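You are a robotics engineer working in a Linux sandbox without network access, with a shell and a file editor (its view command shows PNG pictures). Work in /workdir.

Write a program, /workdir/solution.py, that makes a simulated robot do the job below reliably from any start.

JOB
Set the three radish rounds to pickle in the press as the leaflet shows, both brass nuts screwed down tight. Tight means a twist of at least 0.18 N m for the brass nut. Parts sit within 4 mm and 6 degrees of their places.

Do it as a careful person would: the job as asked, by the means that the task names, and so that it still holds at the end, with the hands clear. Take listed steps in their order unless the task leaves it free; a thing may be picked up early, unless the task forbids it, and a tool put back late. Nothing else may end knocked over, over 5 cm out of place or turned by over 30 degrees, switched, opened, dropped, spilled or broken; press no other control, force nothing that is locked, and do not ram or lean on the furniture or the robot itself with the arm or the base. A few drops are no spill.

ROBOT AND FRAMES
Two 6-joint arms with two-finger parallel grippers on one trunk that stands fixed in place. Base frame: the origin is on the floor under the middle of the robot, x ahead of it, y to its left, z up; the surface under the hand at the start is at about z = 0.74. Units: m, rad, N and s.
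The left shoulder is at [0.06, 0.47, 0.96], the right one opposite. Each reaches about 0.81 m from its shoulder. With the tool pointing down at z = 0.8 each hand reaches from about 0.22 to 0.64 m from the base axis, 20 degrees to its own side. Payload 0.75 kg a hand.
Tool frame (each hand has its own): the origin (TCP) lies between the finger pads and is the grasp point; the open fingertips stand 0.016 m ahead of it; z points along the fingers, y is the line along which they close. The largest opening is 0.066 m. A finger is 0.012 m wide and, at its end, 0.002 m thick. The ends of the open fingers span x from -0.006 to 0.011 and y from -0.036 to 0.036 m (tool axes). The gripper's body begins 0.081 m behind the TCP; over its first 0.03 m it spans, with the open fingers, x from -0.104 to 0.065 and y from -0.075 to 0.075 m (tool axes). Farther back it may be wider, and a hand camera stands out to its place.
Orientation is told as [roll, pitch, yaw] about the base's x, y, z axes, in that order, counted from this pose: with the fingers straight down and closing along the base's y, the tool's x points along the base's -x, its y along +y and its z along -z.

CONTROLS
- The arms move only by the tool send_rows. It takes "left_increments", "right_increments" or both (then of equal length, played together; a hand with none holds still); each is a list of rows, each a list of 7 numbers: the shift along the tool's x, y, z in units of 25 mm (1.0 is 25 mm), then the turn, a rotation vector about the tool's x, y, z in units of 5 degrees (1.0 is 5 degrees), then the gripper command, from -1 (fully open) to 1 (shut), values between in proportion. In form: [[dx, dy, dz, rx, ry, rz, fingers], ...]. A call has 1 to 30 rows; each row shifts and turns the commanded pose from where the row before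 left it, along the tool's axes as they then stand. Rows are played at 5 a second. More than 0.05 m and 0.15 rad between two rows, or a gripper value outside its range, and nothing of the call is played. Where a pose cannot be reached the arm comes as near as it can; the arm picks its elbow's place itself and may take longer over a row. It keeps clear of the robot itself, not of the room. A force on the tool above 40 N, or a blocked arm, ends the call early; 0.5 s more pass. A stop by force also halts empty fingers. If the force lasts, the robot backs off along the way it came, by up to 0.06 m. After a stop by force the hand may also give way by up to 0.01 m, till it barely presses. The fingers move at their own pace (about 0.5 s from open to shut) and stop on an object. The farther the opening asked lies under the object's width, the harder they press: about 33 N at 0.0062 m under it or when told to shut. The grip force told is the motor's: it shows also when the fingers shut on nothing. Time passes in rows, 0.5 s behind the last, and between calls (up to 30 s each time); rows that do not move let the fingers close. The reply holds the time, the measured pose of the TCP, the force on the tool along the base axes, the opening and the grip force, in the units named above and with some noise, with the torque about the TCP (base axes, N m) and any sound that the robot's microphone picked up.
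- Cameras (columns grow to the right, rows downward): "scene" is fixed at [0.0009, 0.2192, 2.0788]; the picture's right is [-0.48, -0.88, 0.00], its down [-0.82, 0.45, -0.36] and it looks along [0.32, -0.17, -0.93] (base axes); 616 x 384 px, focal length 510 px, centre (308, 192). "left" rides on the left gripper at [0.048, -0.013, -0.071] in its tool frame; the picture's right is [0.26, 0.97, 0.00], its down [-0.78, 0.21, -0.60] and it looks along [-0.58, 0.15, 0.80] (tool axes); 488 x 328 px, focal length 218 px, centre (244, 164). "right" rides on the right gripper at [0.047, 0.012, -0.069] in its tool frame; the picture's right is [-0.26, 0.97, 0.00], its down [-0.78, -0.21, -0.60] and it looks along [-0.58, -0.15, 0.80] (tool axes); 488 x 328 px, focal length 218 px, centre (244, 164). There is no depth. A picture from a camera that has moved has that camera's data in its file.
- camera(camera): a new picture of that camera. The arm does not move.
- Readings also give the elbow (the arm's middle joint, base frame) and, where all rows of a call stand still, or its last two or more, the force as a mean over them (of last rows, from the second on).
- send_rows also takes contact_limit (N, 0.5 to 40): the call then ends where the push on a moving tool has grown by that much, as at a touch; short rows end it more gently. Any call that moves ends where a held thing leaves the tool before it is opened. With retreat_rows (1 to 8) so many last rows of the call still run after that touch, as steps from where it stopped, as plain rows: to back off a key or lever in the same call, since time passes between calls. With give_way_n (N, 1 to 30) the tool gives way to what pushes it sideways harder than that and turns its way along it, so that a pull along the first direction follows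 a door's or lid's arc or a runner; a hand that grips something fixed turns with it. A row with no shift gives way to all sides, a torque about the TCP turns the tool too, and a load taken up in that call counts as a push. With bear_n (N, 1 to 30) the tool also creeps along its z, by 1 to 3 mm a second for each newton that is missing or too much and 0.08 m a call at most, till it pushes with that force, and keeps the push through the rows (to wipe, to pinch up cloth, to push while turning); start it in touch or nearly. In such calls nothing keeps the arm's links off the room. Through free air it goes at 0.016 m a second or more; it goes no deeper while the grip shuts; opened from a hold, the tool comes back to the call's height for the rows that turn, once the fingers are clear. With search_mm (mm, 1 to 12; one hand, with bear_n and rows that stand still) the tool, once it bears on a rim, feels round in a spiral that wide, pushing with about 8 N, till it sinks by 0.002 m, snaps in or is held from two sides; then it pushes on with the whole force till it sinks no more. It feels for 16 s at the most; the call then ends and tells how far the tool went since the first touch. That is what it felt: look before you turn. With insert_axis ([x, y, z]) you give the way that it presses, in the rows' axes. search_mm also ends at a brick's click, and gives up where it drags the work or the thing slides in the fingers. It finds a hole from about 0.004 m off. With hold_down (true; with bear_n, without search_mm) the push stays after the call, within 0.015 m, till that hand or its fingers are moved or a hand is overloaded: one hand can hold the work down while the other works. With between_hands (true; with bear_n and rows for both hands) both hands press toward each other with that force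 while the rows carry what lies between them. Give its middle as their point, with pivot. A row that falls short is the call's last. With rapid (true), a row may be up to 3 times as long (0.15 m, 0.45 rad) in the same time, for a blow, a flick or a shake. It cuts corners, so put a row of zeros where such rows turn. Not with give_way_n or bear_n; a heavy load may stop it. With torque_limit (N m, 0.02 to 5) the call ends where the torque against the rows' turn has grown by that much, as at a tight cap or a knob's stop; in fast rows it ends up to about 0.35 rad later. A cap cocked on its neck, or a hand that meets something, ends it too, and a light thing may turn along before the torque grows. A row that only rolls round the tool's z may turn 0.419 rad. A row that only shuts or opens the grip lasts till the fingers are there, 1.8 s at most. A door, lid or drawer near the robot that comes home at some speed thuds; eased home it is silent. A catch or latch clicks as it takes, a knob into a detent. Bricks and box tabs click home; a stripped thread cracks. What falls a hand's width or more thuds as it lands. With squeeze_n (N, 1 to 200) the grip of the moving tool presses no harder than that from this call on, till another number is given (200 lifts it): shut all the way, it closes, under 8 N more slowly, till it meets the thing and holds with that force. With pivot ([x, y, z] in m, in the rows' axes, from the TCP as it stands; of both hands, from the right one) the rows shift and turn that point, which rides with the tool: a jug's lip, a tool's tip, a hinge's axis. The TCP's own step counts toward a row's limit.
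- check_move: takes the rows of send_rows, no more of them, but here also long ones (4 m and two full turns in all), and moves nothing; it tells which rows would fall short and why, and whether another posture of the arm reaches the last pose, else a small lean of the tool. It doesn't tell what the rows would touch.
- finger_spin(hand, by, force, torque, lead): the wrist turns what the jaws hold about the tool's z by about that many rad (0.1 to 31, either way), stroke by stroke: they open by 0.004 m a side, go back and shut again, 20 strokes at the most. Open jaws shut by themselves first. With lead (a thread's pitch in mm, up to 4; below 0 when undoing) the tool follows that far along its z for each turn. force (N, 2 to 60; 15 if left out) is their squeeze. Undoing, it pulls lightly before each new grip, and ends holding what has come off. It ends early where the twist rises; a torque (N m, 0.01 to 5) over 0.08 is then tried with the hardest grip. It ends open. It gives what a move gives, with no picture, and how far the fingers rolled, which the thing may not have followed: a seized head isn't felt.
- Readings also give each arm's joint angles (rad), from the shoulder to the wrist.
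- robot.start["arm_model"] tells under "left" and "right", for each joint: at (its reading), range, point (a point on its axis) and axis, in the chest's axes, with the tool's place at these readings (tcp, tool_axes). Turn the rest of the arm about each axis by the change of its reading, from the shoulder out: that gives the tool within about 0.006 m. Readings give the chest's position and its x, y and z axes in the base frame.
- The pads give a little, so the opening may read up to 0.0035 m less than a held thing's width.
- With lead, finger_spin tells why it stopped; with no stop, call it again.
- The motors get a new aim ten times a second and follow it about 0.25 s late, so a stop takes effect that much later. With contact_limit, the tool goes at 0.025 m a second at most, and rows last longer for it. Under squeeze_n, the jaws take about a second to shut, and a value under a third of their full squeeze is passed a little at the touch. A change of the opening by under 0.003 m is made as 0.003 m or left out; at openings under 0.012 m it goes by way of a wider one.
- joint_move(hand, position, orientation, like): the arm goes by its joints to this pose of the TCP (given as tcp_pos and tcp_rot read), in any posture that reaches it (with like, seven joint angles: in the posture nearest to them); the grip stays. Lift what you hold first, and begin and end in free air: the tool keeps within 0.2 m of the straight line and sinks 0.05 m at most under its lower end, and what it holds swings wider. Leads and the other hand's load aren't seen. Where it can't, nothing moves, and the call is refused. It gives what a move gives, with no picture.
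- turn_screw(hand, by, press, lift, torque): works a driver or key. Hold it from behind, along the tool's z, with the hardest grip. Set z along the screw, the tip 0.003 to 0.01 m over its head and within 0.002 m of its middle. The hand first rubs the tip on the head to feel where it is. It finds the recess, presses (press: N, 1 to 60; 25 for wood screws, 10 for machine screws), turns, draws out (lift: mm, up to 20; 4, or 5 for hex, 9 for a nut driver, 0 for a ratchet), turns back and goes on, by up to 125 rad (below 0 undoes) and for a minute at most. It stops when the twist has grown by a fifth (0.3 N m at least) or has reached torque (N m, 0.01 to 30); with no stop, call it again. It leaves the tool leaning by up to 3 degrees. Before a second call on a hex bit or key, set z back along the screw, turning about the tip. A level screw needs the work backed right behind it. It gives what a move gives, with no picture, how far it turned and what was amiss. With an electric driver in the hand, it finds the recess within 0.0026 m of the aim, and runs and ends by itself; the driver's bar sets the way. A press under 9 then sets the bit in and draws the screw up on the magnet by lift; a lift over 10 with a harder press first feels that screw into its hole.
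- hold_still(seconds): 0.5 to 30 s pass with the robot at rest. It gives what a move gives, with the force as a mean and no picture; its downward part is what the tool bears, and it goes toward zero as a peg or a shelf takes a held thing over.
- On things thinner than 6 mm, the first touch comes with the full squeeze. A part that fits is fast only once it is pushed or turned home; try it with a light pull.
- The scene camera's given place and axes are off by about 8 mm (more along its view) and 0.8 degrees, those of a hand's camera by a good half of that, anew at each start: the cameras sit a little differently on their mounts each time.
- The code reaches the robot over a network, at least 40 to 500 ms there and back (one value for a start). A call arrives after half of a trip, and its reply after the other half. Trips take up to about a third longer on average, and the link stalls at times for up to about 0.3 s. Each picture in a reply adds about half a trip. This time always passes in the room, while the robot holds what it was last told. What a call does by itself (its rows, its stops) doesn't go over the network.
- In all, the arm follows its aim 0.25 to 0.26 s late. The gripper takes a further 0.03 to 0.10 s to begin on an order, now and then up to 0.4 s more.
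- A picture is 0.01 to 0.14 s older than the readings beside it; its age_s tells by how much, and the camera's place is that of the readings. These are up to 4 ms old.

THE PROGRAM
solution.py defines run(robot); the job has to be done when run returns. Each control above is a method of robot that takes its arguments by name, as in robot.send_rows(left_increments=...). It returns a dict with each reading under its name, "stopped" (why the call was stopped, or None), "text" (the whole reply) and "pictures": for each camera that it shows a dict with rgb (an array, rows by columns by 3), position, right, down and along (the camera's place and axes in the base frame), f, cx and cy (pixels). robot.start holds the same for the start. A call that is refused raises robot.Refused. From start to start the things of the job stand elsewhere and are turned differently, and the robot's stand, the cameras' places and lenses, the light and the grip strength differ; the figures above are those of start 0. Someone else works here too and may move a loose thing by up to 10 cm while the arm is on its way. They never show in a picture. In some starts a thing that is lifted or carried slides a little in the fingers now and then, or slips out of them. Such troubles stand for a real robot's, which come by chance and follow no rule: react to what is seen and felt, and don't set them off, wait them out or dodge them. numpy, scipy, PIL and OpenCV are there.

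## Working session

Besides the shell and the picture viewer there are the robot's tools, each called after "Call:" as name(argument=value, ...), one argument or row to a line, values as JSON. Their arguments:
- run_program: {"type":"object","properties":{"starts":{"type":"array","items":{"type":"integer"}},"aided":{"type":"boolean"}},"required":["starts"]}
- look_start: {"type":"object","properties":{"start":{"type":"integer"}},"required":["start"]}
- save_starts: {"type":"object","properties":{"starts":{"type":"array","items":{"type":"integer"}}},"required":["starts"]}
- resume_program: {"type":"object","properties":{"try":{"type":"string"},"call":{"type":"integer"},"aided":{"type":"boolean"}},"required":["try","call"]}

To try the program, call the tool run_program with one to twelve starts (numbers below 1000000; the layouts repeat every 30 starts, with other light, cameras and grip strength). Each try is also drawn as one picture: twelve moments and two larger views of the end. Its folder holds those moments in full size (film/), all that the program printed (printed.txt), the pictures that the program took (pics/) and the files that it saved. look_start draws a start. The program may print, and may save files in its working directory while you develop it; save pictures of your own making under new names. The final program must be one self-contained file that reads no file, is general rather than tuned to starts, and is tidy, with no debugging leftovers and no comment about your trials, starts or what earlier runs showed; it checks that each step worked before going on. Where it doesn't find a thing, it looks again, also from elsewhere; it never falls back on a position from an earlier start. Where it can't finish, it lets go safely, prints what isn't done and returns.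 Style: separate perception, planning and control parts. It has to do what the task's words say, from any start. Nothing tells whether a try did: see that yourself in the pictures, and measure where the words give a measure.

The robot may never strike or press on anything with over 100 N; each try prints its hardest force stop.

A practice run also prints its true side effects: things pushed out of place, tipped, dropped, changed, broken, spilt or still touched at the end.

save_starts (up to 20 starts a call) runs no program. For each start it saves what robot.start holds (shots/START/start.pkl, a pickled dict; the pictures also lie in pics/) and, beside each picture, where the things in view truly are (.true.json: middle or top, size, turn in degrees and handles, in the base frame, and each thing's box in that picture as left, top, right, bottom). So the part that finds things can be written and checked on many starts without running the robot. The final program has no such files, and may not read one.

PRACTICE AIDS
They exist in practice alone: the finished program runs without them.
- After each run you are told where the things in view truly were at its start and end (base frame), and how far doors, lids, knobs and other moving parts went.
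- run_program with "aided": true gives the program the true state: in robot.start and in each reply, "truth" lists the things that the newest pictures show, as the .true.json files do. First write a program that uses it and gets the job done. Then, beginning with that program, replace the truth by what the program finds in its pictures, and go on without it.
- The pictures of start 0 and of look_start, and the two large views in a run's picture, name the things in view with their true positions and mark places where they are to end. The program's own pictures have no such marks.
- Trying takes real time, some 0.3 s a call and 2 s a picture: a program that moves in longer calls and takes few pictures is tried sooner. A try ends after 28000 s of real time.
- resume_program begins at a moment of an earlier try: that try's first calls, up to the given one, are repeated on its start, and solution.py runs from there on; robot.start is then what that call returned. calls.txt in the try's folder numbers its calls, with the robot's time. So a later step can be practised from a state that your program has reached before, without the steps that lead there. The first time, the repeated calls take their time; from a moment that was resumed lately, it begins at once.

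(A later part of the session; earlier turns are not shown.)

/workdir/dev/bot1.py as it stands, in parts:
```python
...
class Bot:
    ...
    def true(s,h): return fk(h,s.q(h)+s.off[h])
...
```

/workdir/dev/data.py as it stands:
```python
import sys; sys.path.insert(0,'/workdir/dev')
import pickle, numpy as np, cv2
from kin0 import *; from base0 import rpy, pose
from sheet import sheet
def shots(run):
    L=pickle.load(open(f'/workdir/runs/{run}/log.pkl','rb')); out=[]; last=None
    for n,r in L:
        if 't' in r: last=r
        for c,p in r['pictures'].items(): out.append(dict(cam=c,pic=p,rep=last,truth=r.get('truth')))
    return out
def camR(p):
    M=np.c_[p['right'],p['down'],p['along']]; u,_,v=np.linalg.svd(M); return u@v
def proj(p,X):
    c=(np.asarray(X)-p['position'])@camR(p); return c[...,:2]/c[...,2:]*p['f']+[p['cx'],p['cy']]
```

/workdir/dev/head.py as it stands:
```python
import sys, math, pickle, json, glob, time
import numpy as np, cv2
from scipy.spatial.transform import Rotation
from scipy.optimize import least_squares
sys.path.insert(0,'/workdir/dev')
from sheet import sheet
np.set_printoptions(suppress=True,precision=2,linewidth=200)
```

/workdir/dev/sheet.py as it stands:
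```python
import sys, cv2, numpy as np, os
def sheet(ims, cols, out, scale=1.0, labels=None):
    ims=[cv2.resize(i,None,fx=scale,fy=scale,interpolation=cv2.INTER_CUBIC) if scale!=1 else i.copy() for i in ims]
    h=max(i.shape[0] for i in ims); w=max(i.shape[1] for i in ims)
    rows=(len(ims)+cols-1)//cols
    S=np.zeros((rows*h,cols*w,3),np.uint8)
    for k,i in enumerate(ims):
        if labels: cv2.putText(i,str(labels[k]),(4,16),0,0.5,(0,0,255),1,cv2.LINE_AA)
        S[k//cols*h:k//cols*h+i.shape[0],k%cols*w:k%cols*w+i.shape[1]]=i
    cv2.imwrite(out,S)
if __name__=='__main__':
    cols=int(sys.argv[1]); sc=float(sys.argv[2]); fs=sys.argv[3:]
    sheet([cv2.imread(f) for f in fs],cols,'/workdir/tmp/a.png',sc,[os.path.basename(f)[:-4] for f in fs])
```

```bash
cd /workdir; cat dev/fit0.py; cat dev/fing.py
```

```text
from data import *
from scipy.ndimage import map_coordinates
from scipy.optimize import least_squares
def feats(rgb):
    f=rgb.astype(np.float32)+8
    L=np.log(f)
    blue=L[...,2]-0.5*(L[...,0]+L[...,1])
    red=L[...,0]-L[...,1]
    g=cv2.GaussianBlur(f,(0,0),1.0); mx=g.max(2); mn=g.min(2)
    dark=((mx<105)&(mx-mn<24)).astype(np.uint8)
    dark=cv2.morphologyEx(dark,cv2.MORPH_OPEN,np.ones((5,5),np.uint8))
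    n,lab=cv2.connectedComponents(dark); keep=np.unique(lab[-3:]); m=np.isin(lab,keep[keep>0])
    return dict(f=f,blue=blue,red=red,mask=cv2.dilate(m.astype(np.uint8),np.ones((7,7),np.uint8)))
def samp(im,uv):
    uv=uv.astype(np.float32)
    return cv2.remap(im,uv[...,0],uv[...,1],cv2.INTER_LINEAR,borderMode=cv2.BORDER_REPLICATE)
OFF=0.5
def pj(R,p,X):
    c=(X-p)@R; return c[:,:2]/np.maximum(c[:,2:],1e-3)*218+[244-OFF,164-OFF]
def rect(a,b,z,n=40,m=0.008):
    P=[];T=[];N=[]
    for (sx,sy,l,w,k) in ((0,1,a,b,n),(0,-1,a,b,n),(1,0,b,a,n//2),(-1,0,b,a,n//2)):
        t=np.linspace(-1,1,k)*(l-m); nn=np.array([sx,sy,0.]); tt=np.array([-sy,sx,0.])
        P.append(nn*w+t[:,None]*tt+[0,0,z]); T.append(np.tile(tt,(k,1))); N.append(np.tile(nn,(k,1)))
    return map(np.vstack,(P,T,N))
def tubpts(sh,c):
    P,T,N=rect(sh[0],sh[1],sh[2]); K=np.zeros(len(P),int)
    P2,T2,N2=rect(0.125,0.058,sh[3],m=0.004)
    front=((c-P2)*N2).sum(1)>0
    P2[front,2]=0
    return np.r_[P,P2],np.r_[T,T2],np.r_[N,N2],np.r_[K,np.where(front,2,1)]
def hidden(P,c,lo,hi):
    d=c-P
    with np.errstate(all='ignore'):
        a=(lo-P)/d;b=(hi-P)/d
    t0=np.minimum(a,b).max(1);t1=np.maximum(a,b).min(1)
    return (t1>np.maximum(t0,1e-3))
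def measure(F,R,p,sh,rng):
    P,T,N,K=tubpts(sh,p)
    uv=pj(R,p,P); t=pj(R,p,P+1e-3*T)-uv; t/=np.linalg.norm(t,axis=1)[:,None]; n=np.c_[-t[:,1],t[:,0]]
    out=pj(R,p,P+1e-3*(N+np.where(K==1,1,np.where(K==2,-1,0))[:,None]*[0,0,1.]))-uv; n*=np.sign((n*out).sum(1))[:,None]
    vis=(((P-p)@R)[:,2]>0.02)&(uv[:,0]>4)&(uv[:,0]<484)&(uv[:,1]>4)&(uv[:,1]<324)
    vis&=~((K>0)&hidden(P,p,np.array([-sh[0]-.004,-sh[1]-.004,0]),np.array([sh[0]+.004,sh[1]+.004,sh[2]+.003])))
    for s in (-1,1): vis&=~hidden(P,p,np.array([s*.107-.011,-.011,0]),np.array([s*.107+.011,.011,.12]))
    s=np.arange(-rng-6,rng+6.01,0.5)
    G=uv[:,None]+s[None,:,None]*n[:,None]
    def prof(im): return sum(samp(im,G+k*t[:,None]) for k in (-2,0,2))/3
    bl=prof(F['blue']); rd=prof(F['red']); f=prof(F['f'])
    def sm(a,sg): return cv2.GaussianBlur(a,(0,1) if 0 else (int(sg*6)|1,1),sg)
    ridge=sm(bl,2.5)-sm(bl,7)
    gr=-np.gradient(sm(rd,2),axis=1)*2
    sc=np.where((K==0)[:,None],ridge,gr)
    sc[samp(F['mask'],G)>0]=0
    sc[:,:12]=0; sc[:,-12:]=0
    i=np.argmax(sc,1).clip(1,len(s)-2); r=np.arange(len(i))
    a,b,c=sc[r,i-1],sc[r,i],sc[r,i+1]
    d=s[i]+0.5*0.5*(a-c)/np.minimum(a-2*b+c,-1e-9)
    good=vis&(b>np.where(K==0,0.04,0.035))&(a>0)&(c>0)
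    return np.where(good)[0],(uv+d[:,None]*n)[good],n[good],K[good]
def upd(R,p,x,piv): dR=Rot.from_rotvec(x[3:6]).as_matrix(); return dR@R,p+x[:3]
def fitcam(F,R,p,sh):
    x=np.zeros(6)
    for rng in (24,16,10,6,3,2,2):
        R1,p1=upd(R,p,x,0); idx,q,n,K=measure(F,R1,p1,sh,rng); P=tubpts(sh,p1)[0][idx]
        res=lambda x:np.r_[((pj(*upd(R,p,x,0),P)-q)*n).sum(1)/max(0.3,rng/6),x[:3]/0.02,x[3:]/0.1]
        o=least_squares(res,x,loss='cauchy',x_scale=[.01]*3+[.05]*3); x=o.x
    return upd(R,p,x,0),(idx,q,n,K),np.sqrt(np.diag(np.linalg.inv(o.jac.T@o.jac)))
def draw(rgb,R,p,sh,m=None,z=1):
    im=cv2.resize(rgb[:,:,::-1],None,fx=z,fy=z,interpolation=cv2.INTER_CUBIC)
    for u in pj(R,p,tubpts(sh,p)[0]): cv2.circle(im,tuple(np.round((u+.5)*z-.5).clip(-1e4,1e4).astype(int)),0 if z==1 else 1,(0,0,255),-1)
    if m is not None:
        for u in m[1]: cv2.circle(im,tuple(np.round((u+.5)*z-.5).astype(int)),0 if z==1 else 1,(0,255,0),-1)
    return im
exec(open('/workdir/dev/head.py').read()); exec(open('/workdir/src/10_geometry.py').read())
from data import shots, camR
import base0
def samp(im,uv):
    uv=uv.astype(np.float32); return cv2.remap(im,uv[...,0],uv[...,1],cv2.INTER_LINEAR,borderMode=cv2.BORDER_REPLICATE)
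items=[]  # (group, hand, rgb, opening, nominal mount)
def add(g,h,pic,rep):
    p,R=base0.pose(rep,h); M=inverse(pose(p,R))@pose(pic['position'],camR(pic)); items.append([g,h,pic['rgb'],rep[h+'_opening'],M])
for s in range(30):
    d=pickle.load(open(f'/workdir/shots/{s}/start.pkl','rb'))
    for h in ('left','right'): add((s,h),h,d['pictures'][h],d)
for run,st in (('005_start11',11),('006_start7',7)):
    for k,s in enumerate(shots(run)):
        h=s['cam']
        if h!='scene' and (0.01<s['rep'][h+'_opening']<0.06 and s['rep'][h+'_tcp_pos'][2]>0.95): add((st,h),h,s['pic'],s['rep'])
NOM={}
for h in ('left','right'):
    Ms=[i[4] for i in items[:60] if i[1]==h]; NOM[h]=nudged(Ms[0],np.mean([difference(Ms[0],M) for M in Ms],0)); print(h,(NOM[h][:3,3]*1e3),np.array2string(NOM[h][:3,:3].T,precision=4))
# shape: xf, xb, thick, front slope, outer slope, back slope, ztip, inner gap
def model(sh,op):
    xf,xb,th,sf,so,sb,zt,gap=sh; P=[];T=[];O=[]
    for s in (-1,1):
        y=op/2+gap; d=np.linspace(.003,.032,14)[:,None]
        a=np.array([sf,s*so,-1]); P.append(np.array([xf,s*(y+th),zt])+d*a); T.append(np.tile(a,(14,1))); O.append(np.tile([1,s*1.,0.3],(14,1)))
        d=np.linspace(.003,.036,14)[:,None]
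        a=np.array([-sb,0,-1]); P.append(np.array([xb,s*y,zt])+d*a); T.append(np.tile(a,(14,1))); O.append(np.tile([-1,-s*1.,0.3],(14,1)))
        d=np.linspace(.2,.8,6)[:,None]; P.append(np.array([xb,s*y,zt])+d*[xf-xb,0,0]); T.append(np.tile([1.,0,0],(6,1))); O.append(np.tile([0,-s*1.,1],(6,1)))
    return np.vstack(P),np.vstack(T),np.vstack(O)
def pj(h,m,P):
    M=NOM[h]@np.eye(4); C=pose(M[:3,3]+m[:3],rot_exp(m[3:6])@M[:3,:3]); c=apply(inverse(C),P); return c[:,:2]/c[:,2:]*218*(1+m[6])+[243.5,163.5]
def meas(it,m,sh,rng):
    P,T,O=model(sh,it[3]); h=it[1]; uv=pj(h,m,P); t=unit(pj(h,m,P+1e-4*T)-uv); n=np.c_[-t[:,1],t[:,0]]
    n*=np.sign((n*(pj(h,m,P+1e-4*O)-uv)).sum(1))[:,None]
    s=np.arange(-rng-2,rng+2.01,.5); G=uv[:,None]+s[None,:,None]*n[:,None]; g=it[2].astype(np.float32).max(2)
    f=sum(samp(g,G+k*t[:,None]) for k in (-1.5,0,1.5))/3; d=np.gradient(cv2.GaussianBlur(f,(9,1),1.2),axis=1)
    inside=np.c_[f[:,:5],f[:,:-5]]; sc=d*(inside<120); sc[:,:3]=0; sc[:,-3:]=0
    i=sc.argmax(1).clip(1,len(s)-2); r=np.arange(len(i)); a,b,c=d[r,i-1],d[r,i],d[r,i+1]
    o=s[i]+.25*(a-c)/np.minimum(a-2*b+c,-1e-9); ok=(sc[r,i]>6)&(uv[:,0]>3)&(uv[:,0]<485)&(uv[:,1]<325)
    return np.where(ok)[0],(uv+o[:,None]*n)[ok],n[ok]
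sh=np.array([.006,-.006,.002,.33,.33,.33,.016,0]); G=sorted({i[0] for i in items}); Mt={g:np.zeros(7) for g in G}
sig=np.r_[[.004]*3,[.008]*3,.012]
for outer in range(5):
    for g in G:
        its=[i for i in items if i[0]==g]
        for rng in ((30,20,12,6,3) if outer<3 else (3,)):
            for i in its: i[5:]=[meas(i,Mt[g],sh,rng)]
            f=lambda m:np.concatenate([((pj(i[1],m,model(sh,i[3])[0][i[5][0]])-i[5][1])*i[5][2]).sum(1)/max(.5,rng/5) for i in its])
            x=Mt[g]
            for k in range(3):
                r=f(x); J=np.array([(f(x+1e-6*e)-r)/1e-6 for e in np.eye(7)]).T; w=1/(1+r*r); x=x-np.linalg.solve(J.T@(J*w[:,None])+np.diag(sig**-2),J.T@(w*r)+x/sig**2)
            Mt[g]=x
    for k in range(4):
        H=np.diag(1/np.array([.01,.01,.01,1,1,1,.01,.002])**2); gr=np.zeros(8); keep={}; rs=[]
        for g in G:
            its=[i for i in items if i[0]==g]
            f=lambda m,sh:np.concatenate([((pj(i[1],m,model(sh,i[3])[0][i[5][0]])-i[5][1])*i[5][2]).sum(1)/.5 for i in its])
            x=Mt[g]; r=f(x,sh); w=1/(1+r*r); rs.append(np.median(abs(r))*.5)
            J=np.array([(f(x+1e-6*e,sh)-r)/1e-6 for e in np.eye(7)]).T; K=np.array([(f(x,sh+1e-6*e)-r)/1e-6 for e in np.eye(8)]).T
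            B=np.linalg.inv(J.T@(J*w[:,None])+np.diag(sig**-2)); C=K.T@(J*w[:,None]); gd=J.T@(w*r)+x/sig**2
            H+=K.T@(K*w[:,None])-C@B@C.T; gr+=K.T@(w*r)-C@B@gd; keep[g]=B,C,gd
        st=-np.linalg.solve(H,gr); sh+=st
        for g,(B,C,gd) in keep.items(): Mt[g]-=B@(gd+C.T@st)
    print(np.r_[sh[:3]*1e3,sh[3:6]*100,sh[6:]*1e3],np.median(rs),max(rs))
A=np.array([Mt[g] for g in G]); print('mean',A.mean(0)*1e3,'sd',A.std(0)*1e3)
for g in ((7,'left'),(7,'right')): print(g,Mt[g]*1e3)
ims=[]
for i in items[60:66]:
    im=i[2][:,:,::-1].copy()
    for u in pj(i[1],Mt[i[0]],model(sh,i[3])[0]): cv2.circle(im,tuple(np.round(u).astype(int)),1,(0,0,255),-1)
    ims.append(im)
sheet(ims,3,'/workdir/tmp/a.png')
```

View /workdir/start0/pics/000_scene.png

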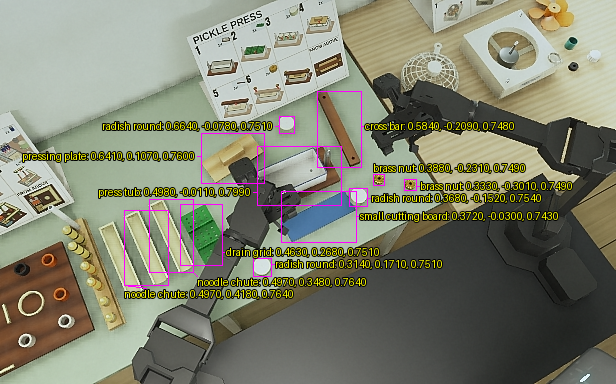

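```bash
cd /workdir; cat shots/0/pics/*scene.true.json | head -c 5000; echo; ls shots/0/pics; ls runs/005_start11 runs/005_start11/pics | head -80; cat solution.py | tail -40
```

```text
{"time_s": 0.0, "things": [{"name": "radish round", "centre": [0.368, -0.152, 0.754], "size": [0.046, 0.046, 0.022], "yaw": -136.0, "tilt": 8, "foot_top_z": [0.738, 0.77], "box": [349, 188, 367, 206]}, {"name": "radish round", "centre": [0.664, -0.078, 0.751], "size": [0.046, 0.046, 0.022], "yaw": -64.0, "tilt": 0, "foot_top_z": [0.74, 0.762], "box": [279, 116, 294, 133]}, {"name": "radish round", "centre": [0.314, 0.171, 0.751], "size": [0.046, 0.046, 0.022], "yaw": -64.0, "tilt": 0, "foot_top_z": [0.74, 0.762], "box": [253, 258, 271, 276]}, {"name": "press tub", "centre": [0.498, -0.011, 0.799], "size": [0.25, 0.116, 0.119], "yaw": -92.0, "tilt": 0, "foot_top_z": [0.74, 0.859], "box": [257, 146, 341, 205]}, {"name": "drain grid", "centre": [0.463, 0.268, 0.751], "size": [0.166, 0.078, 0.023], "yaw": 3.0, "tilt": 0, "foot_top_z": [0.74, 0.763], "box": [180, 204, 222, 265]}, {"name": "pressing plate", "centre": [0.641, 0.107, 0.76], "size": [0.164, 0.076, 0.04], "yaw": -81.0, "tilt": 0, "foot_top_z": [0.74, 0.78], "box": [201, 133, 264, 183]}, {"name": "cross bar", "centre": [0.584, -0.209, 0.748], "size": [0.25, 0.032, 0.016], "yaw": -6.0, "tilt": 0, "foot_top_z": [0.74, 0.756], "box": [317, 91, 361, 167]}, {"name": "brass nut", "centre": [0.333, -0.301, 0.749], "size": [0.029, 0.029, 0.018], "yaw": -102.0, "tilt": 0, "foot_top_z": [0.74, 0.758], "box": [404, 179, 416, 190]}, {"name": "brass nut", "centre": [0.388, -0.231, 0.749], "size": [0.029, 0.029, 0.018], "yaw": 59.0, "tilt": 0, "foot_top_z": [0.74, 0.758], "box": [373, 174, 384, 185]}, {"name": "small cutting board", "centre": [0.372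, -0.03, 0.743], "size": [0.2, 0.066, 0.006], "yaw": -90.0, "tilt": 0, "foot_top_z": [0.74, 0.746], "box": [281, 191, 356, 242]}, {"name": "noodle chute", "centre": [0.497, 0.348, 0.764], "size": [0.2, 0.04, 0.048], "yaw": 180.0, "tilt": 0, "foot_top_z": [0.74, 0.788], "box": [149, 199, 193, 272]}, {"name": "noodle chute", "centre": [0.497, 0.418, 0.764], "size": [0.2, 0.04, 0.048], "yaw": 180.0, "tilt": 0, "foot_top_z": [0.74, 0.788], "box": [124, 210, 168, 285]}, {"name": "thumb nut", "centre": [0.437, -0.53, 0.75], "size": [0.027, 0.027, 0.02], "yaw": -90.0, "tilt": 0, "foot_top_z": [0.74, 0.76]}]}
000_left.json
000_left.png
000_left.true.json
000_right.json
000_right.png
000_right.true.json
000_scene.json
000_scene.png
000_scene.true.json
runs/005_start11:
calls.txt
film
film.png
log.pkl
pics
printed.txt
solution.py

runs/005_start11/pics:
000_left.json
000_left.png
000_right.json
000_right.png
000_scene.json
000_scene.png
005_left.json
005_left.png
007_left.json
007_left.png
009_left.json
009_left.png
012_left.json
012_left.png
014_left.json
014_left.png
016_left.json
016_left.png
018_scene.json
018_scene.png
021_left.json
021_left.png
022_right.json
022_right.png
025_right.json
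025_right.png
027_right.json
027_right.png
029_right.json
029_right.png
032_right.json
032_right.png
034_right.json
034_right.png
036_right.json
036_right.png
039_right.json
039_right.png
041_right.json
041_right.png
045_scene.json
045_scene.png
047_right.json
047_right.png
049_right.json
049_right.png
052_right.json
052_right.png
054_right.json
054_right.png
056_right.json
056_right.png
059_right.json
059_right.png
061_right.json
061_right.png
064_right.json
064_right.png
066_right.json
066_right.png
069_right.json
069_right.png
071_right.json
071_right.png
074_right.json
074_right.png
076_right.json
076_right.png
078_right.json
078_right.png
        x=[x for x in rep['text'].split('\n') if not any(x.startswith(k) for k in ('left_','right_','chest','t:','left joints','right joints'))]
        if x: print('   >>',x,rep['stopped'])
    def go(s,h,p,R=None,g=None,step=0.035,quiet=False,**kw):
        p0,Ra=s.goal[h]; p=np.array(p,float); R=Ra if R is None else R
        if g is not None: s.g[h]=g
        v=rv(Ra.T@R); n=int(max(1,np.ceil(np.linalg.norm(p-p0)/step),np.ceil(np.linalg.norm(v)/0.13)))
        rep=s.send(h,[fk(h,ik(h,p0+(p-p0)*k/n,Ra@ex(v*k/n))-s.off[h]) for k in range(1,n+1)],**kw)
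        s.goal[h]=(p,R)
        if not quiet: s.show(h)
        return rep
    def show(s,h):
        p,R=s.goal[h]; pm,Rm=s.true(h); rep=s.last
        print(h,'t',rep['t'],'at',pm*1e3,'err',(pm-p)*1e3,np.degrees(rv(Rm@R.T)),'F',rep[h+'_ft_force'],'M',rep[h+'_moment'],'op',rep[h+'_opening'])
    def cam(s,c,name=None):
        rep=s.r.camera(camera=c); s.log('cam '+c,rep)
        if name: print('   ',[(t['centre'],t['yaw'],t['tilt']) for t in rep['truth'] if t['name']==name])
        return rep
    def save(s): pickle.dump(LOG,open('log.pkl','wb'))
OFF7={'right':[-1.08,0.92,-1.29,1.72,2.86,-1.08],'left':[-2.,-0.2,0.39,5.73,-0.49,4.53]}
def run(robot):
    b=Bot(robot,OFF7); rng=np.random.default_rng(1)
    try:
        b.go('right',[0.30,-0.40,1.02],ori(0))
        h='left'
        b.go(h,[0.45,0.3,0.9],ori(0))
        # drag the plate
        R=ori(-25,25,-25); tip=lambda p:np.array(p)-0.016*R[:,2]
        b.go(h,tip([0.628,0.222,0.80]),R,g=1); b.cam(h,'pressing plate')
        for z in (0.77,0.76,0.755,0.75,0.745,0.74,0.735): b.go(h,tip([0.628,0.222,z]))
        b.cam(h,'pressing plate')
        for k in range(1,7):
            b.go(h,tip([0.628-0.004*k,0.222+0.015*k,0.735]),step=0.008); b.cam(h,'pressing plate')
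        b.go(h,b.goal[h][0]+[-0.02,0,0.12],g=1); b.cam(h,'pressing plate')
        # shift the tub
        b.go(h,[0.4877,0.153,0.9],ori(-90),g=-1); b.cam(h,'press tub')
        b.go(h,[0.4877,0.153,0.805],ori(-90)); b.go(h,b.goal[h][0],g=1)
        b.go(h,[0.4877,0.27,0.805],step=0.01); b.cam(h,'press tub')
        b.go(h,b.true(h)[0]); b.go(h,b.goal[h][0],g=-1); b.go(h,b.goal[h][0]+[0,0,0.1]);  b.cam(h,'press tub')
    finally:
        b.save()
```

```bash
cd /workdir; python dev/sheet.py 4 1 runs/005_start11/pics/0{25,27,29,32,34,36,39,41,47,49,52,54}_right.png; cp tmp/a.png tmp/b.png;  python dev/sheet.py 4 1 runs/005_start11/pics/0{56,59,61,64,66,69,71,74,76,78}_right.png runs/009_start7/pics/*_left.png 2>&1 | tail -1; ls runs/009_start7/pics runs/004_start0/pics | grep png | tr '\n' ' '
```

```text
000_left.png 000_right.png 000_scene.png 003_scene.png 005_right.png 007_right.png 010_right.png 012_right.png 014_right.png 017_right.png 019_right.png 021_right.png 023_right.png 026_right.png 028_right.png 030_right.png 032_right.png 035_right.png 038_left.png 041_left.png 043_left.png 046_left.png 048_left.png 050_left.png 051_scene.png 000_left.png 000_right.png 000_scene.png 005_left.png 014_left.png 016_left.png 018_left.png 020_left.png 023_left.png 025_left.png 027_left.png 030_left.png 032_left.png 037_left.png 042_left.png 
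```

View /workdir/tmp/b.png

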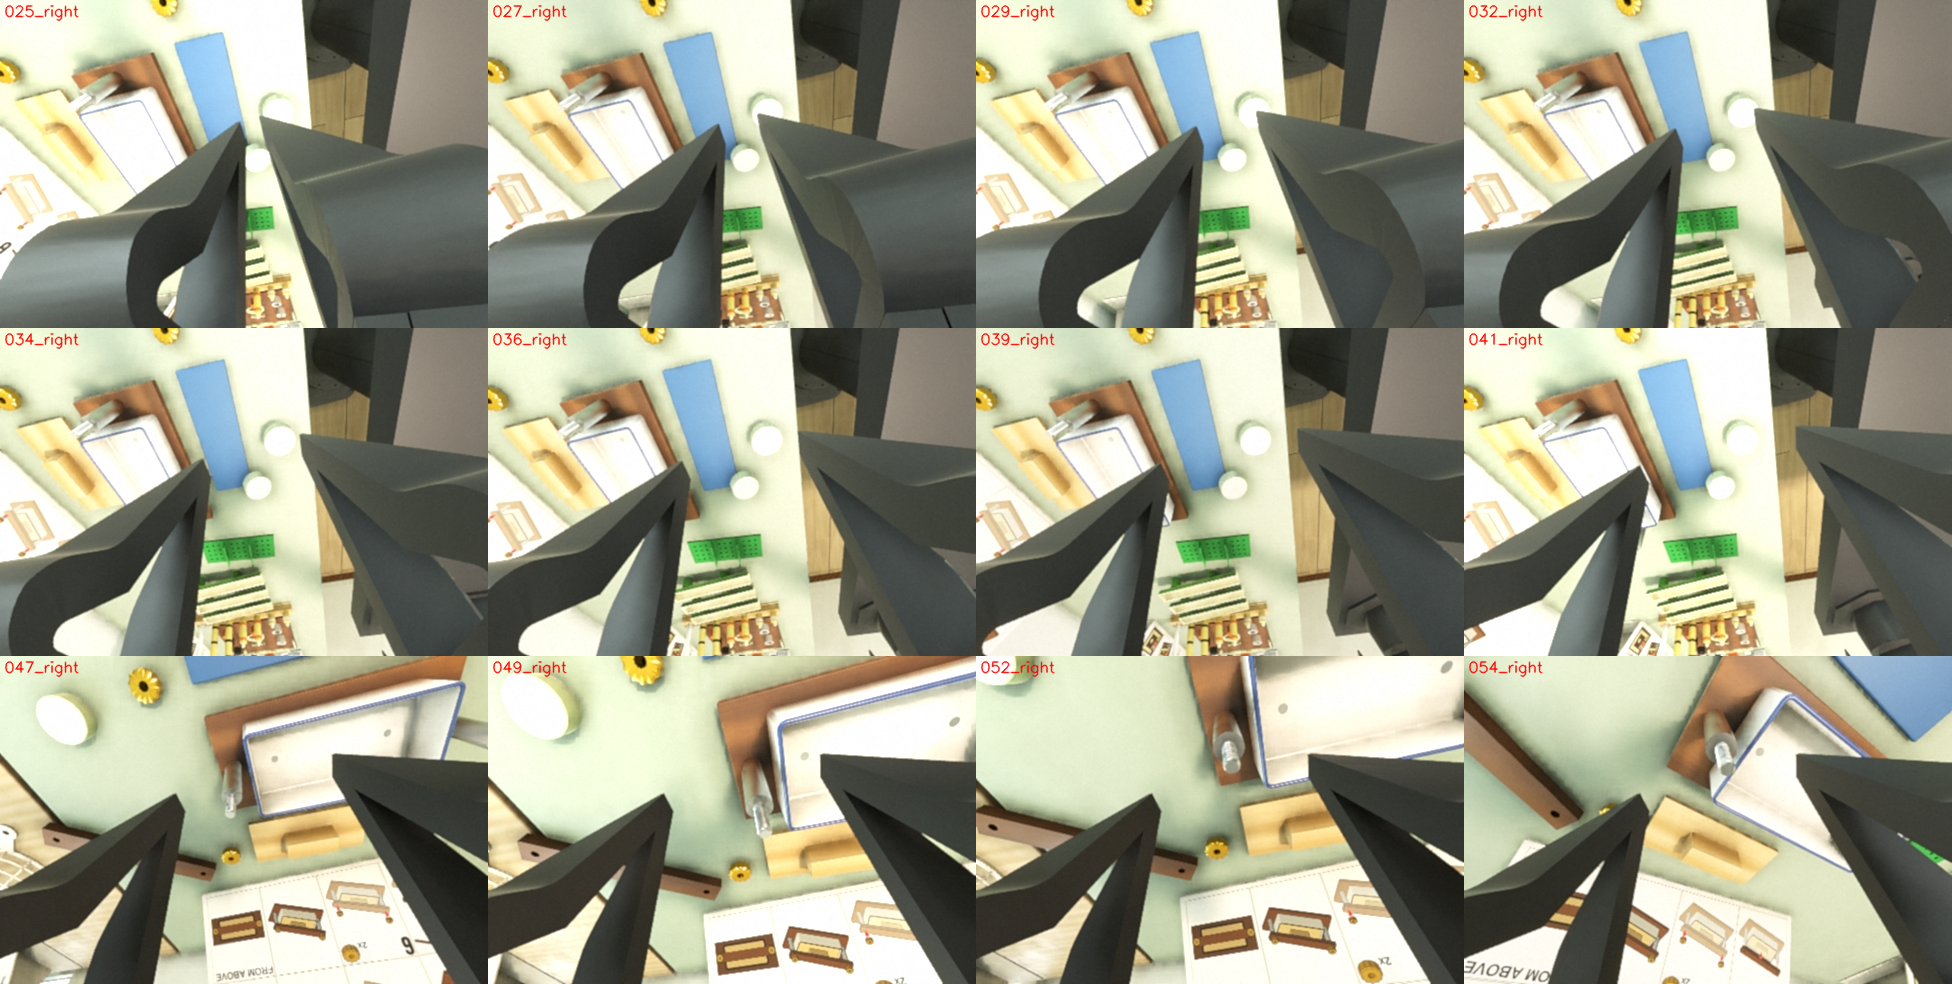

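View /workdir/tmp/a.png

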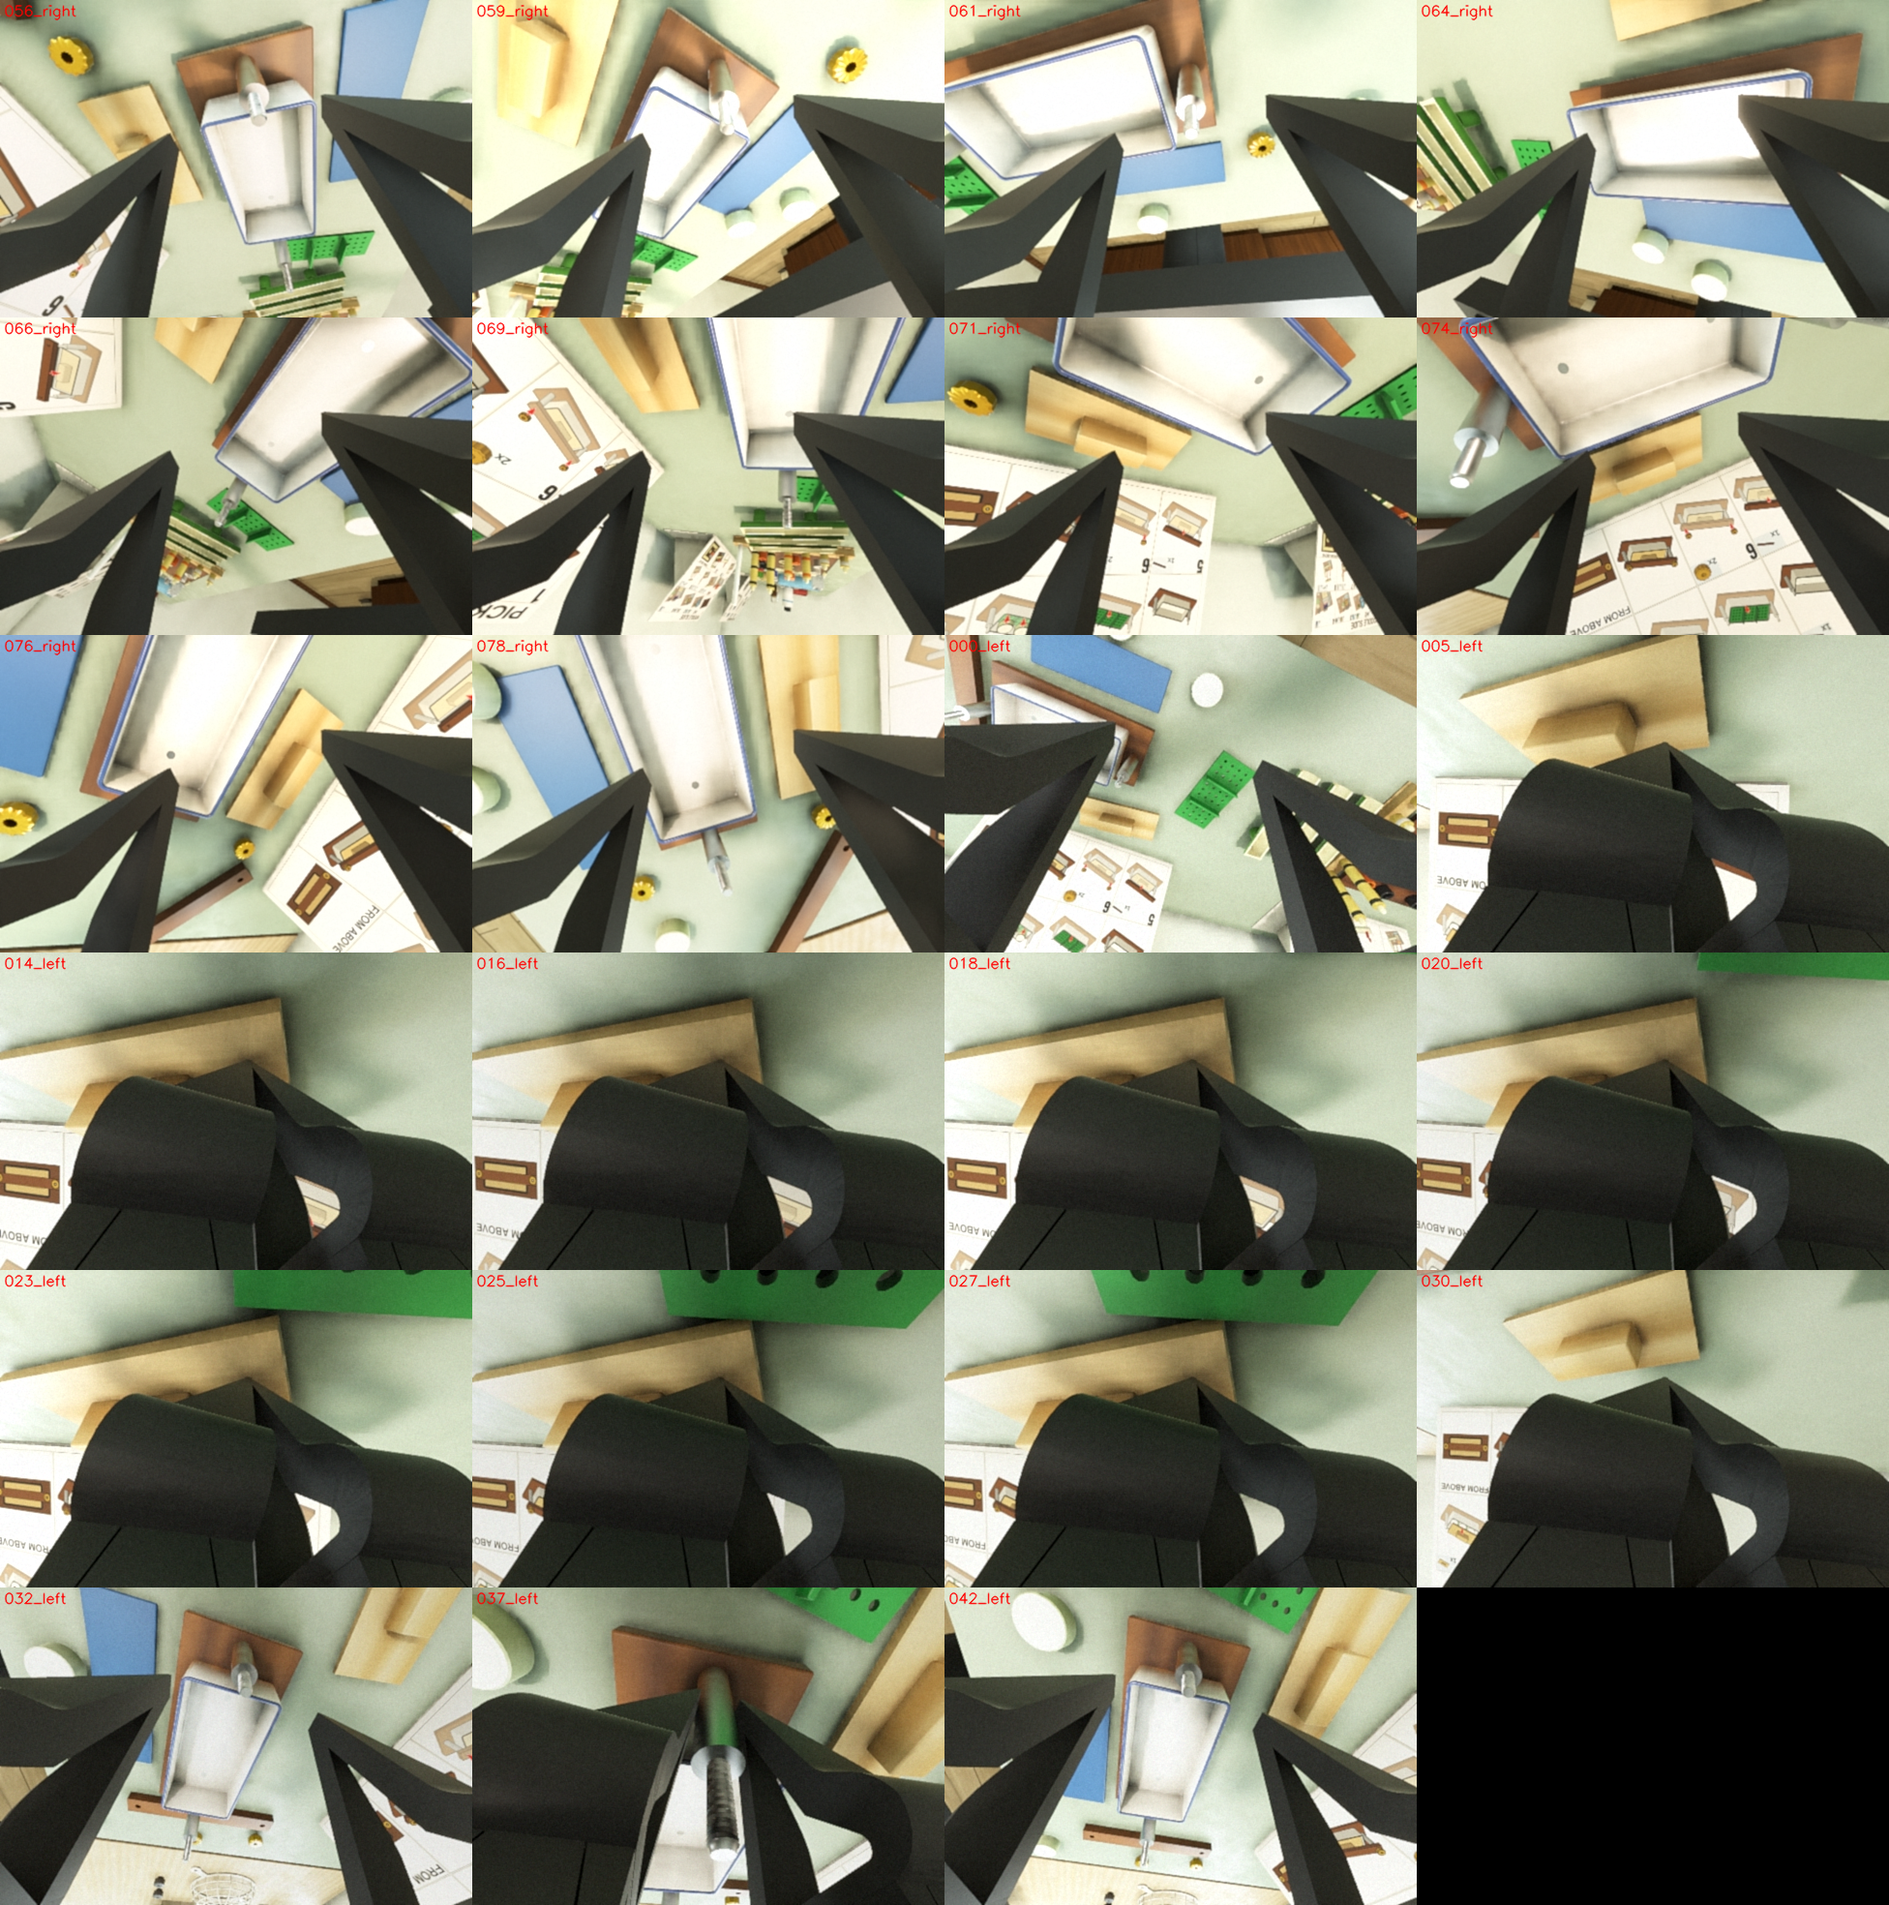

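```bash
cd /workdir; cat > dev/lay.py <<'E'
exec(open('/workdir/dev/head.py').read())
def layout(s):
    seen={}
    for c in ('scene','left','right'):
        for t in json.load(open(f'/workdir/shots/{s}/pics/000_{c}.true.json'))['things']: seen[(t['name'],tuple(t['centre']))]=t
    return list(seen.values())
COL={'press tub':(40,60,140),'drain grid':(0,160,0),'pressing plate':(80,180,220),'cross bar':(20,30,90),'brass nut':(0,170,255),'radish round':(200,0,200),'small cutting board':(220,140,60)}
if __name__=='__main__':
    ims=[]
    for s in range(30):
        im=np.full((210,380,3),235,np.uint8); P=lambda x,y:(int(190-y*380),int(210-(x-0.24)*380))
        for sy in (-.47,.47):
            for r,c in ((.593,(0,0,0)),(.69,(160,160,160))): cv2.circle(im,P(.06,sy),int(r*380),c,1)
        for t in sorted(layout(s),key=lambda t:t['centre'][2]):
            c=COL.get(t['name'],(150,150,150)); a=np.radians(t['yaw']); R=np.array([[np.cos(a),-np.sin(a)],[np.sin(a),np.cos(a)]])
            if t['name'] in('radish round','brass nut'): cv2.circle(im,P(*t['centre'][:2]),int(t['size'][0]*190),c,-1)
            else: cv2.fillPoly(im,[np.array([P(*(t['centre'][:2]+R@(np.array(k)*t['size'][:2]/2))) for k in ((1,1),(1,-1),(-1,-1),(-1,1))])],c)
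        cv2.rectangle(im,(0,0),(379,209),(0,0,0),1); ims.append(im)
    sheet(ims,5,'/workdir/tmp/a.png',1,list(range(30)))
E
python dev/lay.py
```

```text
(no output)
```

View /workdir/tmp/a.png

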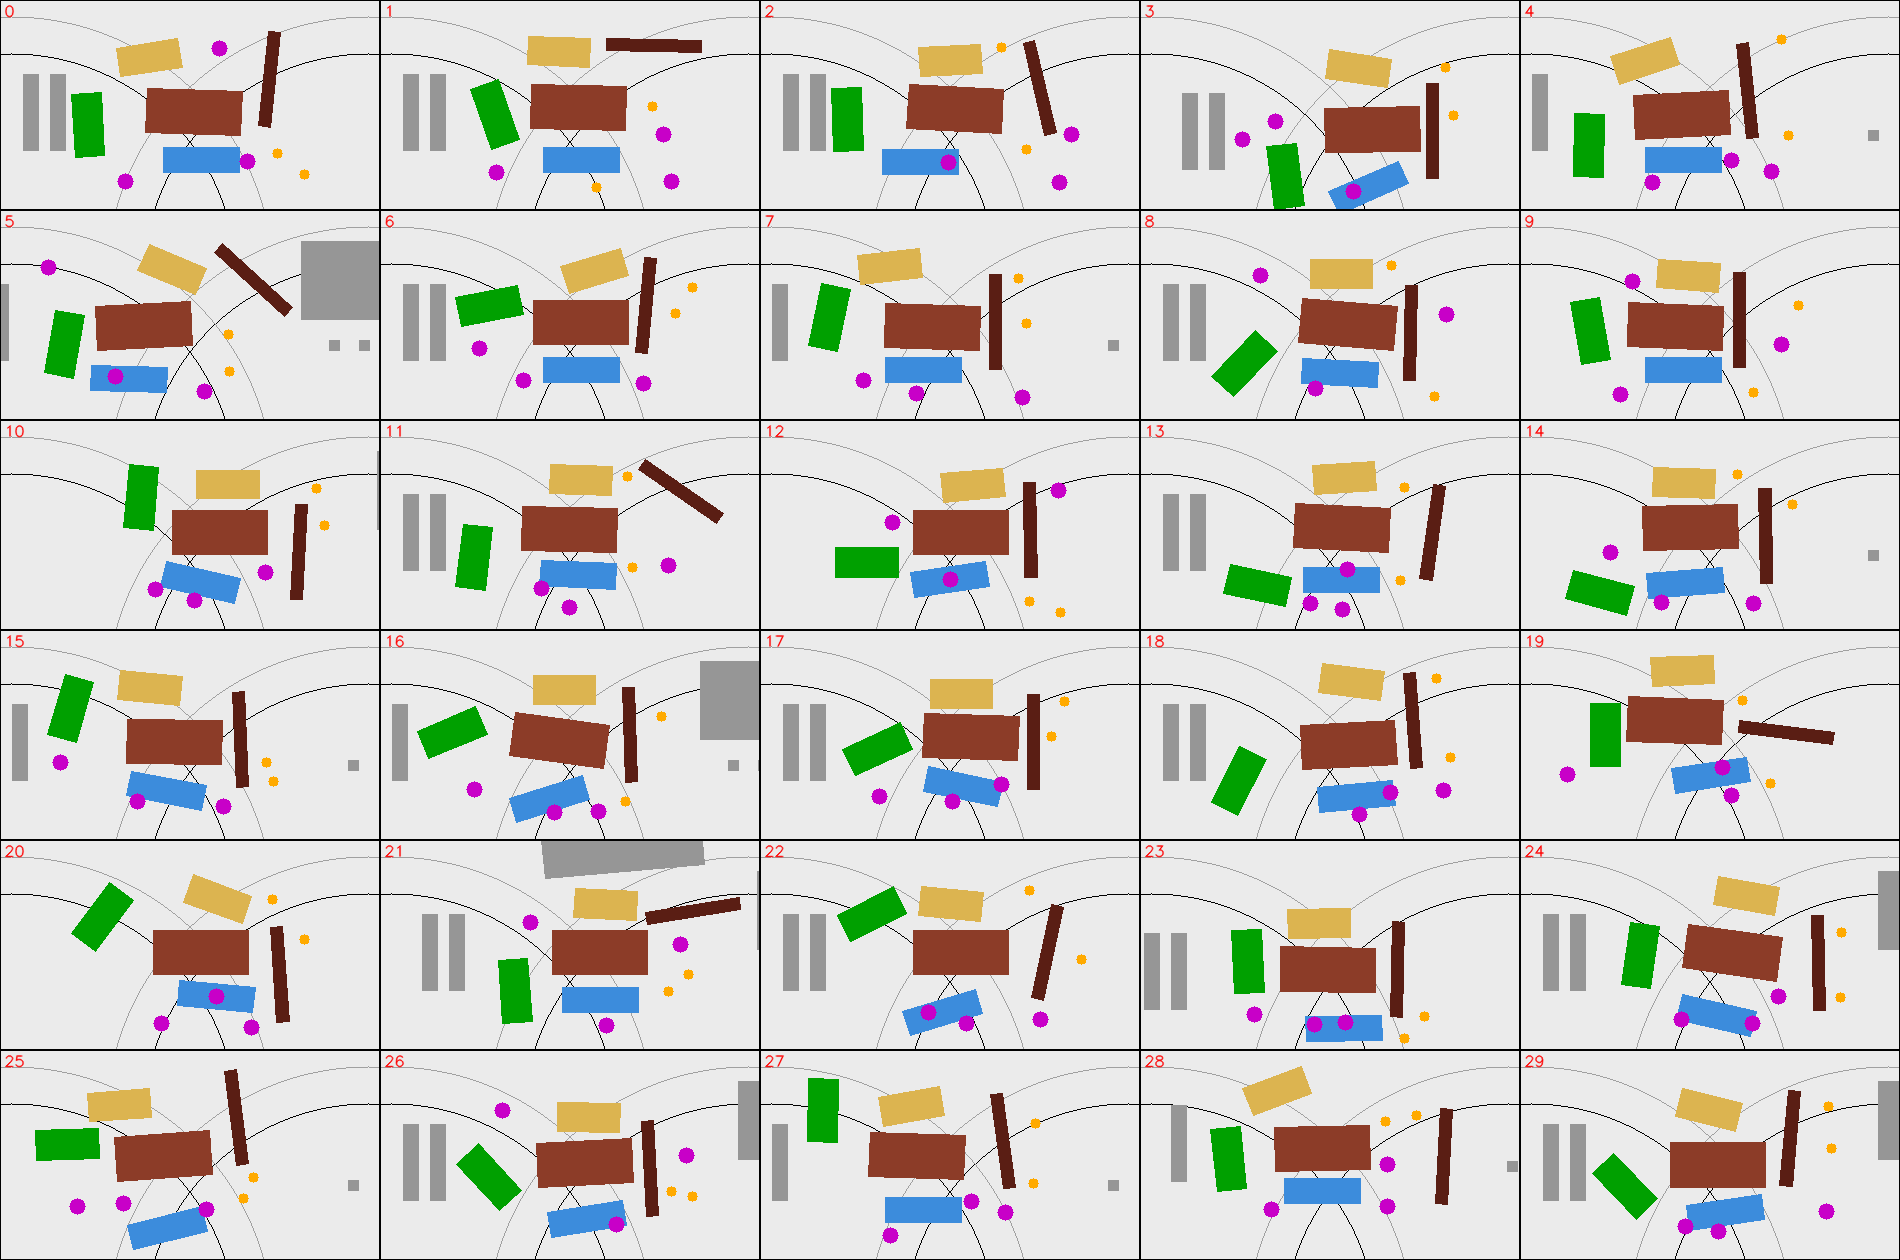

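```bash
cd /workdir; python - <<'E'
import cv2,pickle,json,glob,numpy as np,sys
sys.path.insert(0,'dev'); from sheet import sheet
def c(f,x,y,w=130): 
    im=cv2.imread(f); x=max(0,min(488-w,x-w//2)); y=max(0,min(328-w,y-w//2)); return cv2.resize(im[y:y+w,x:x+w],(390,390),interpolation=cv2.INTER_CUBIC)
p='runs/005_start11/pics/'; q='runs/009_start7/pics/'
ims=[c(p+'049_right.png',55,50),c(q+'042_left.png',100,40),c(p+'056_right.png',72,58,70),c(p+'059_right.png',388,68,70),c(p+'074_right.png',55,130),c(p+'052_right.png',40,175),c(q+'005_left.png',170,80,170),c(q+'032_left.png',410,50,170)]
sheet(ims,4,'tmp/a.png')
d=pickle.load(open('shots/0/start.pkl','rb')); print([ (j['range']) for j in d['arm_model']['right']['joints']] if 'joints' in d['arm_model']['right'] else d['arm_model']['right'])
seen={}
for s in range(30):
  for f in glob.glob(f'shots/{s}/pics/*.true.json'):
    for t in json.load(open(f))['things']:
        if abs(t['centre'][1])<0.62 and t['centre'][0]<1: seen.setdefault(t['name'],[]).append((t['size'],t['centre'],t['foot_top_z'],t['yaw']))
for k,v in seen.items(): print(k,len(v),v[0],np.min([abs(x[1][1]) for x in v]))
E
ls runs/004_start0/pics/*left.png
```

```text
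{'at': [0.70546, 0.12043, 0.0, 1.4577, -0.00017, 1.58476, 0.7011], 'range': [[-3.05433, 3.05433], [-1.81514, 1.22173], [0.0, 0.0], [0.03491, 3.10669], [-3.05433, 3.05433], [-1.8326, 2.19911], [-3.05433, 3.05433]], 'point': [[0.06, -0.47, -0.0481], [0.06, -0.47, 0.0], [0.06, -0.47, 0.0], [0.1324, -0.4083, 0.2907], [0.2847, -0.2786, 0.2892], [0.3608, -0.2138, 0.2885], [0.3592, -0.2152, 0.1837]], 'axis': [[0.0, 0.0, 1.0], [-0.6484, 0.7613, 0.0], [0.0, 0.0, 0.0], [-0.6484, 0.7613, 0.0], [0.7613, 0.6484, -0.0073], [-0.6484, 0.7613, -0.0002], [-0.0161, -0.0139, -0.9998]], 'slides': [False, False, False, False, False, False, False], 'tcp': [0.3577, -0.2166, 0.0888], 'tool_axes': [[-0.9999, -0.0035, 0.0153], [-0.0037, 0.9999, -0.0139], [-0.0153, -0.0139, -0.9998]]}
radish round 270 ([0.046, 0.046, 0.022], [0.368, -0.152, 0.754], [0.738, 0.77], -136.0) 0.0
press tub 90 ([0.25, 0.116, 0.119], [0.498, -0.011, 0.799], [0.74, 0.859], -92.0) 0.002
drain grid 90 ([0.166, 0.078, 0.023], [0.463, 0.268, 0.751], [0.74, 0.763], 3.0) 0.117
pressing plate 90 ([0.164, 0.076, 0.04], [0.641, 0.107, 0.76], [0.74, 0.78], -81.0) 0.001
cross bar 90 ([0.25, 0.032, 0.016], [0.584, -0.209, 0.748], [0.74, 0.756], -6.0) 0.077
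brass nut 180 ([0.029, 0.029, 0.018], [0.333, -0.301, 0.749], [0.74, 0.758], -102.0) 0.071
small cutting board 90 ([0.2, 0.066, 0.006], [0.372, -0.03, 0.743], [0.74, 0.746], -90.0) 0.0
noodle chute 126 ([0.2, 0.04, 0.048], [0.497, 0.348, 0.764], [0.74, 0.788], 180.0) 0.298
thumb nut 84 ([0.027, 0.027, 0.02], [0.437, -0.53, 0.75], [0.74, 0.76], -90.0) 0.38
fan guard 21 ([0.205, 0.205, 0.068], [0.607, -0.395, 0.774], [0.74, 0.808], -90.0) 0.395
leaflet 3 ([0.42, 0.193, 0.265], [0.807, -0.137, 0.873], [0.74, 1.005], -85.0) 0.137
runs/004_start0/pics/000_left.png
runs/004_start0/pics/038_left.png
runs/004_start0/pics/041_left.png
runs/004_start0/pics/043_left.png
runs/004_start0/pics/046_left.png
runs/004_start0/pics/048_left.png
runs/004_start0/pics/050_left.png
```

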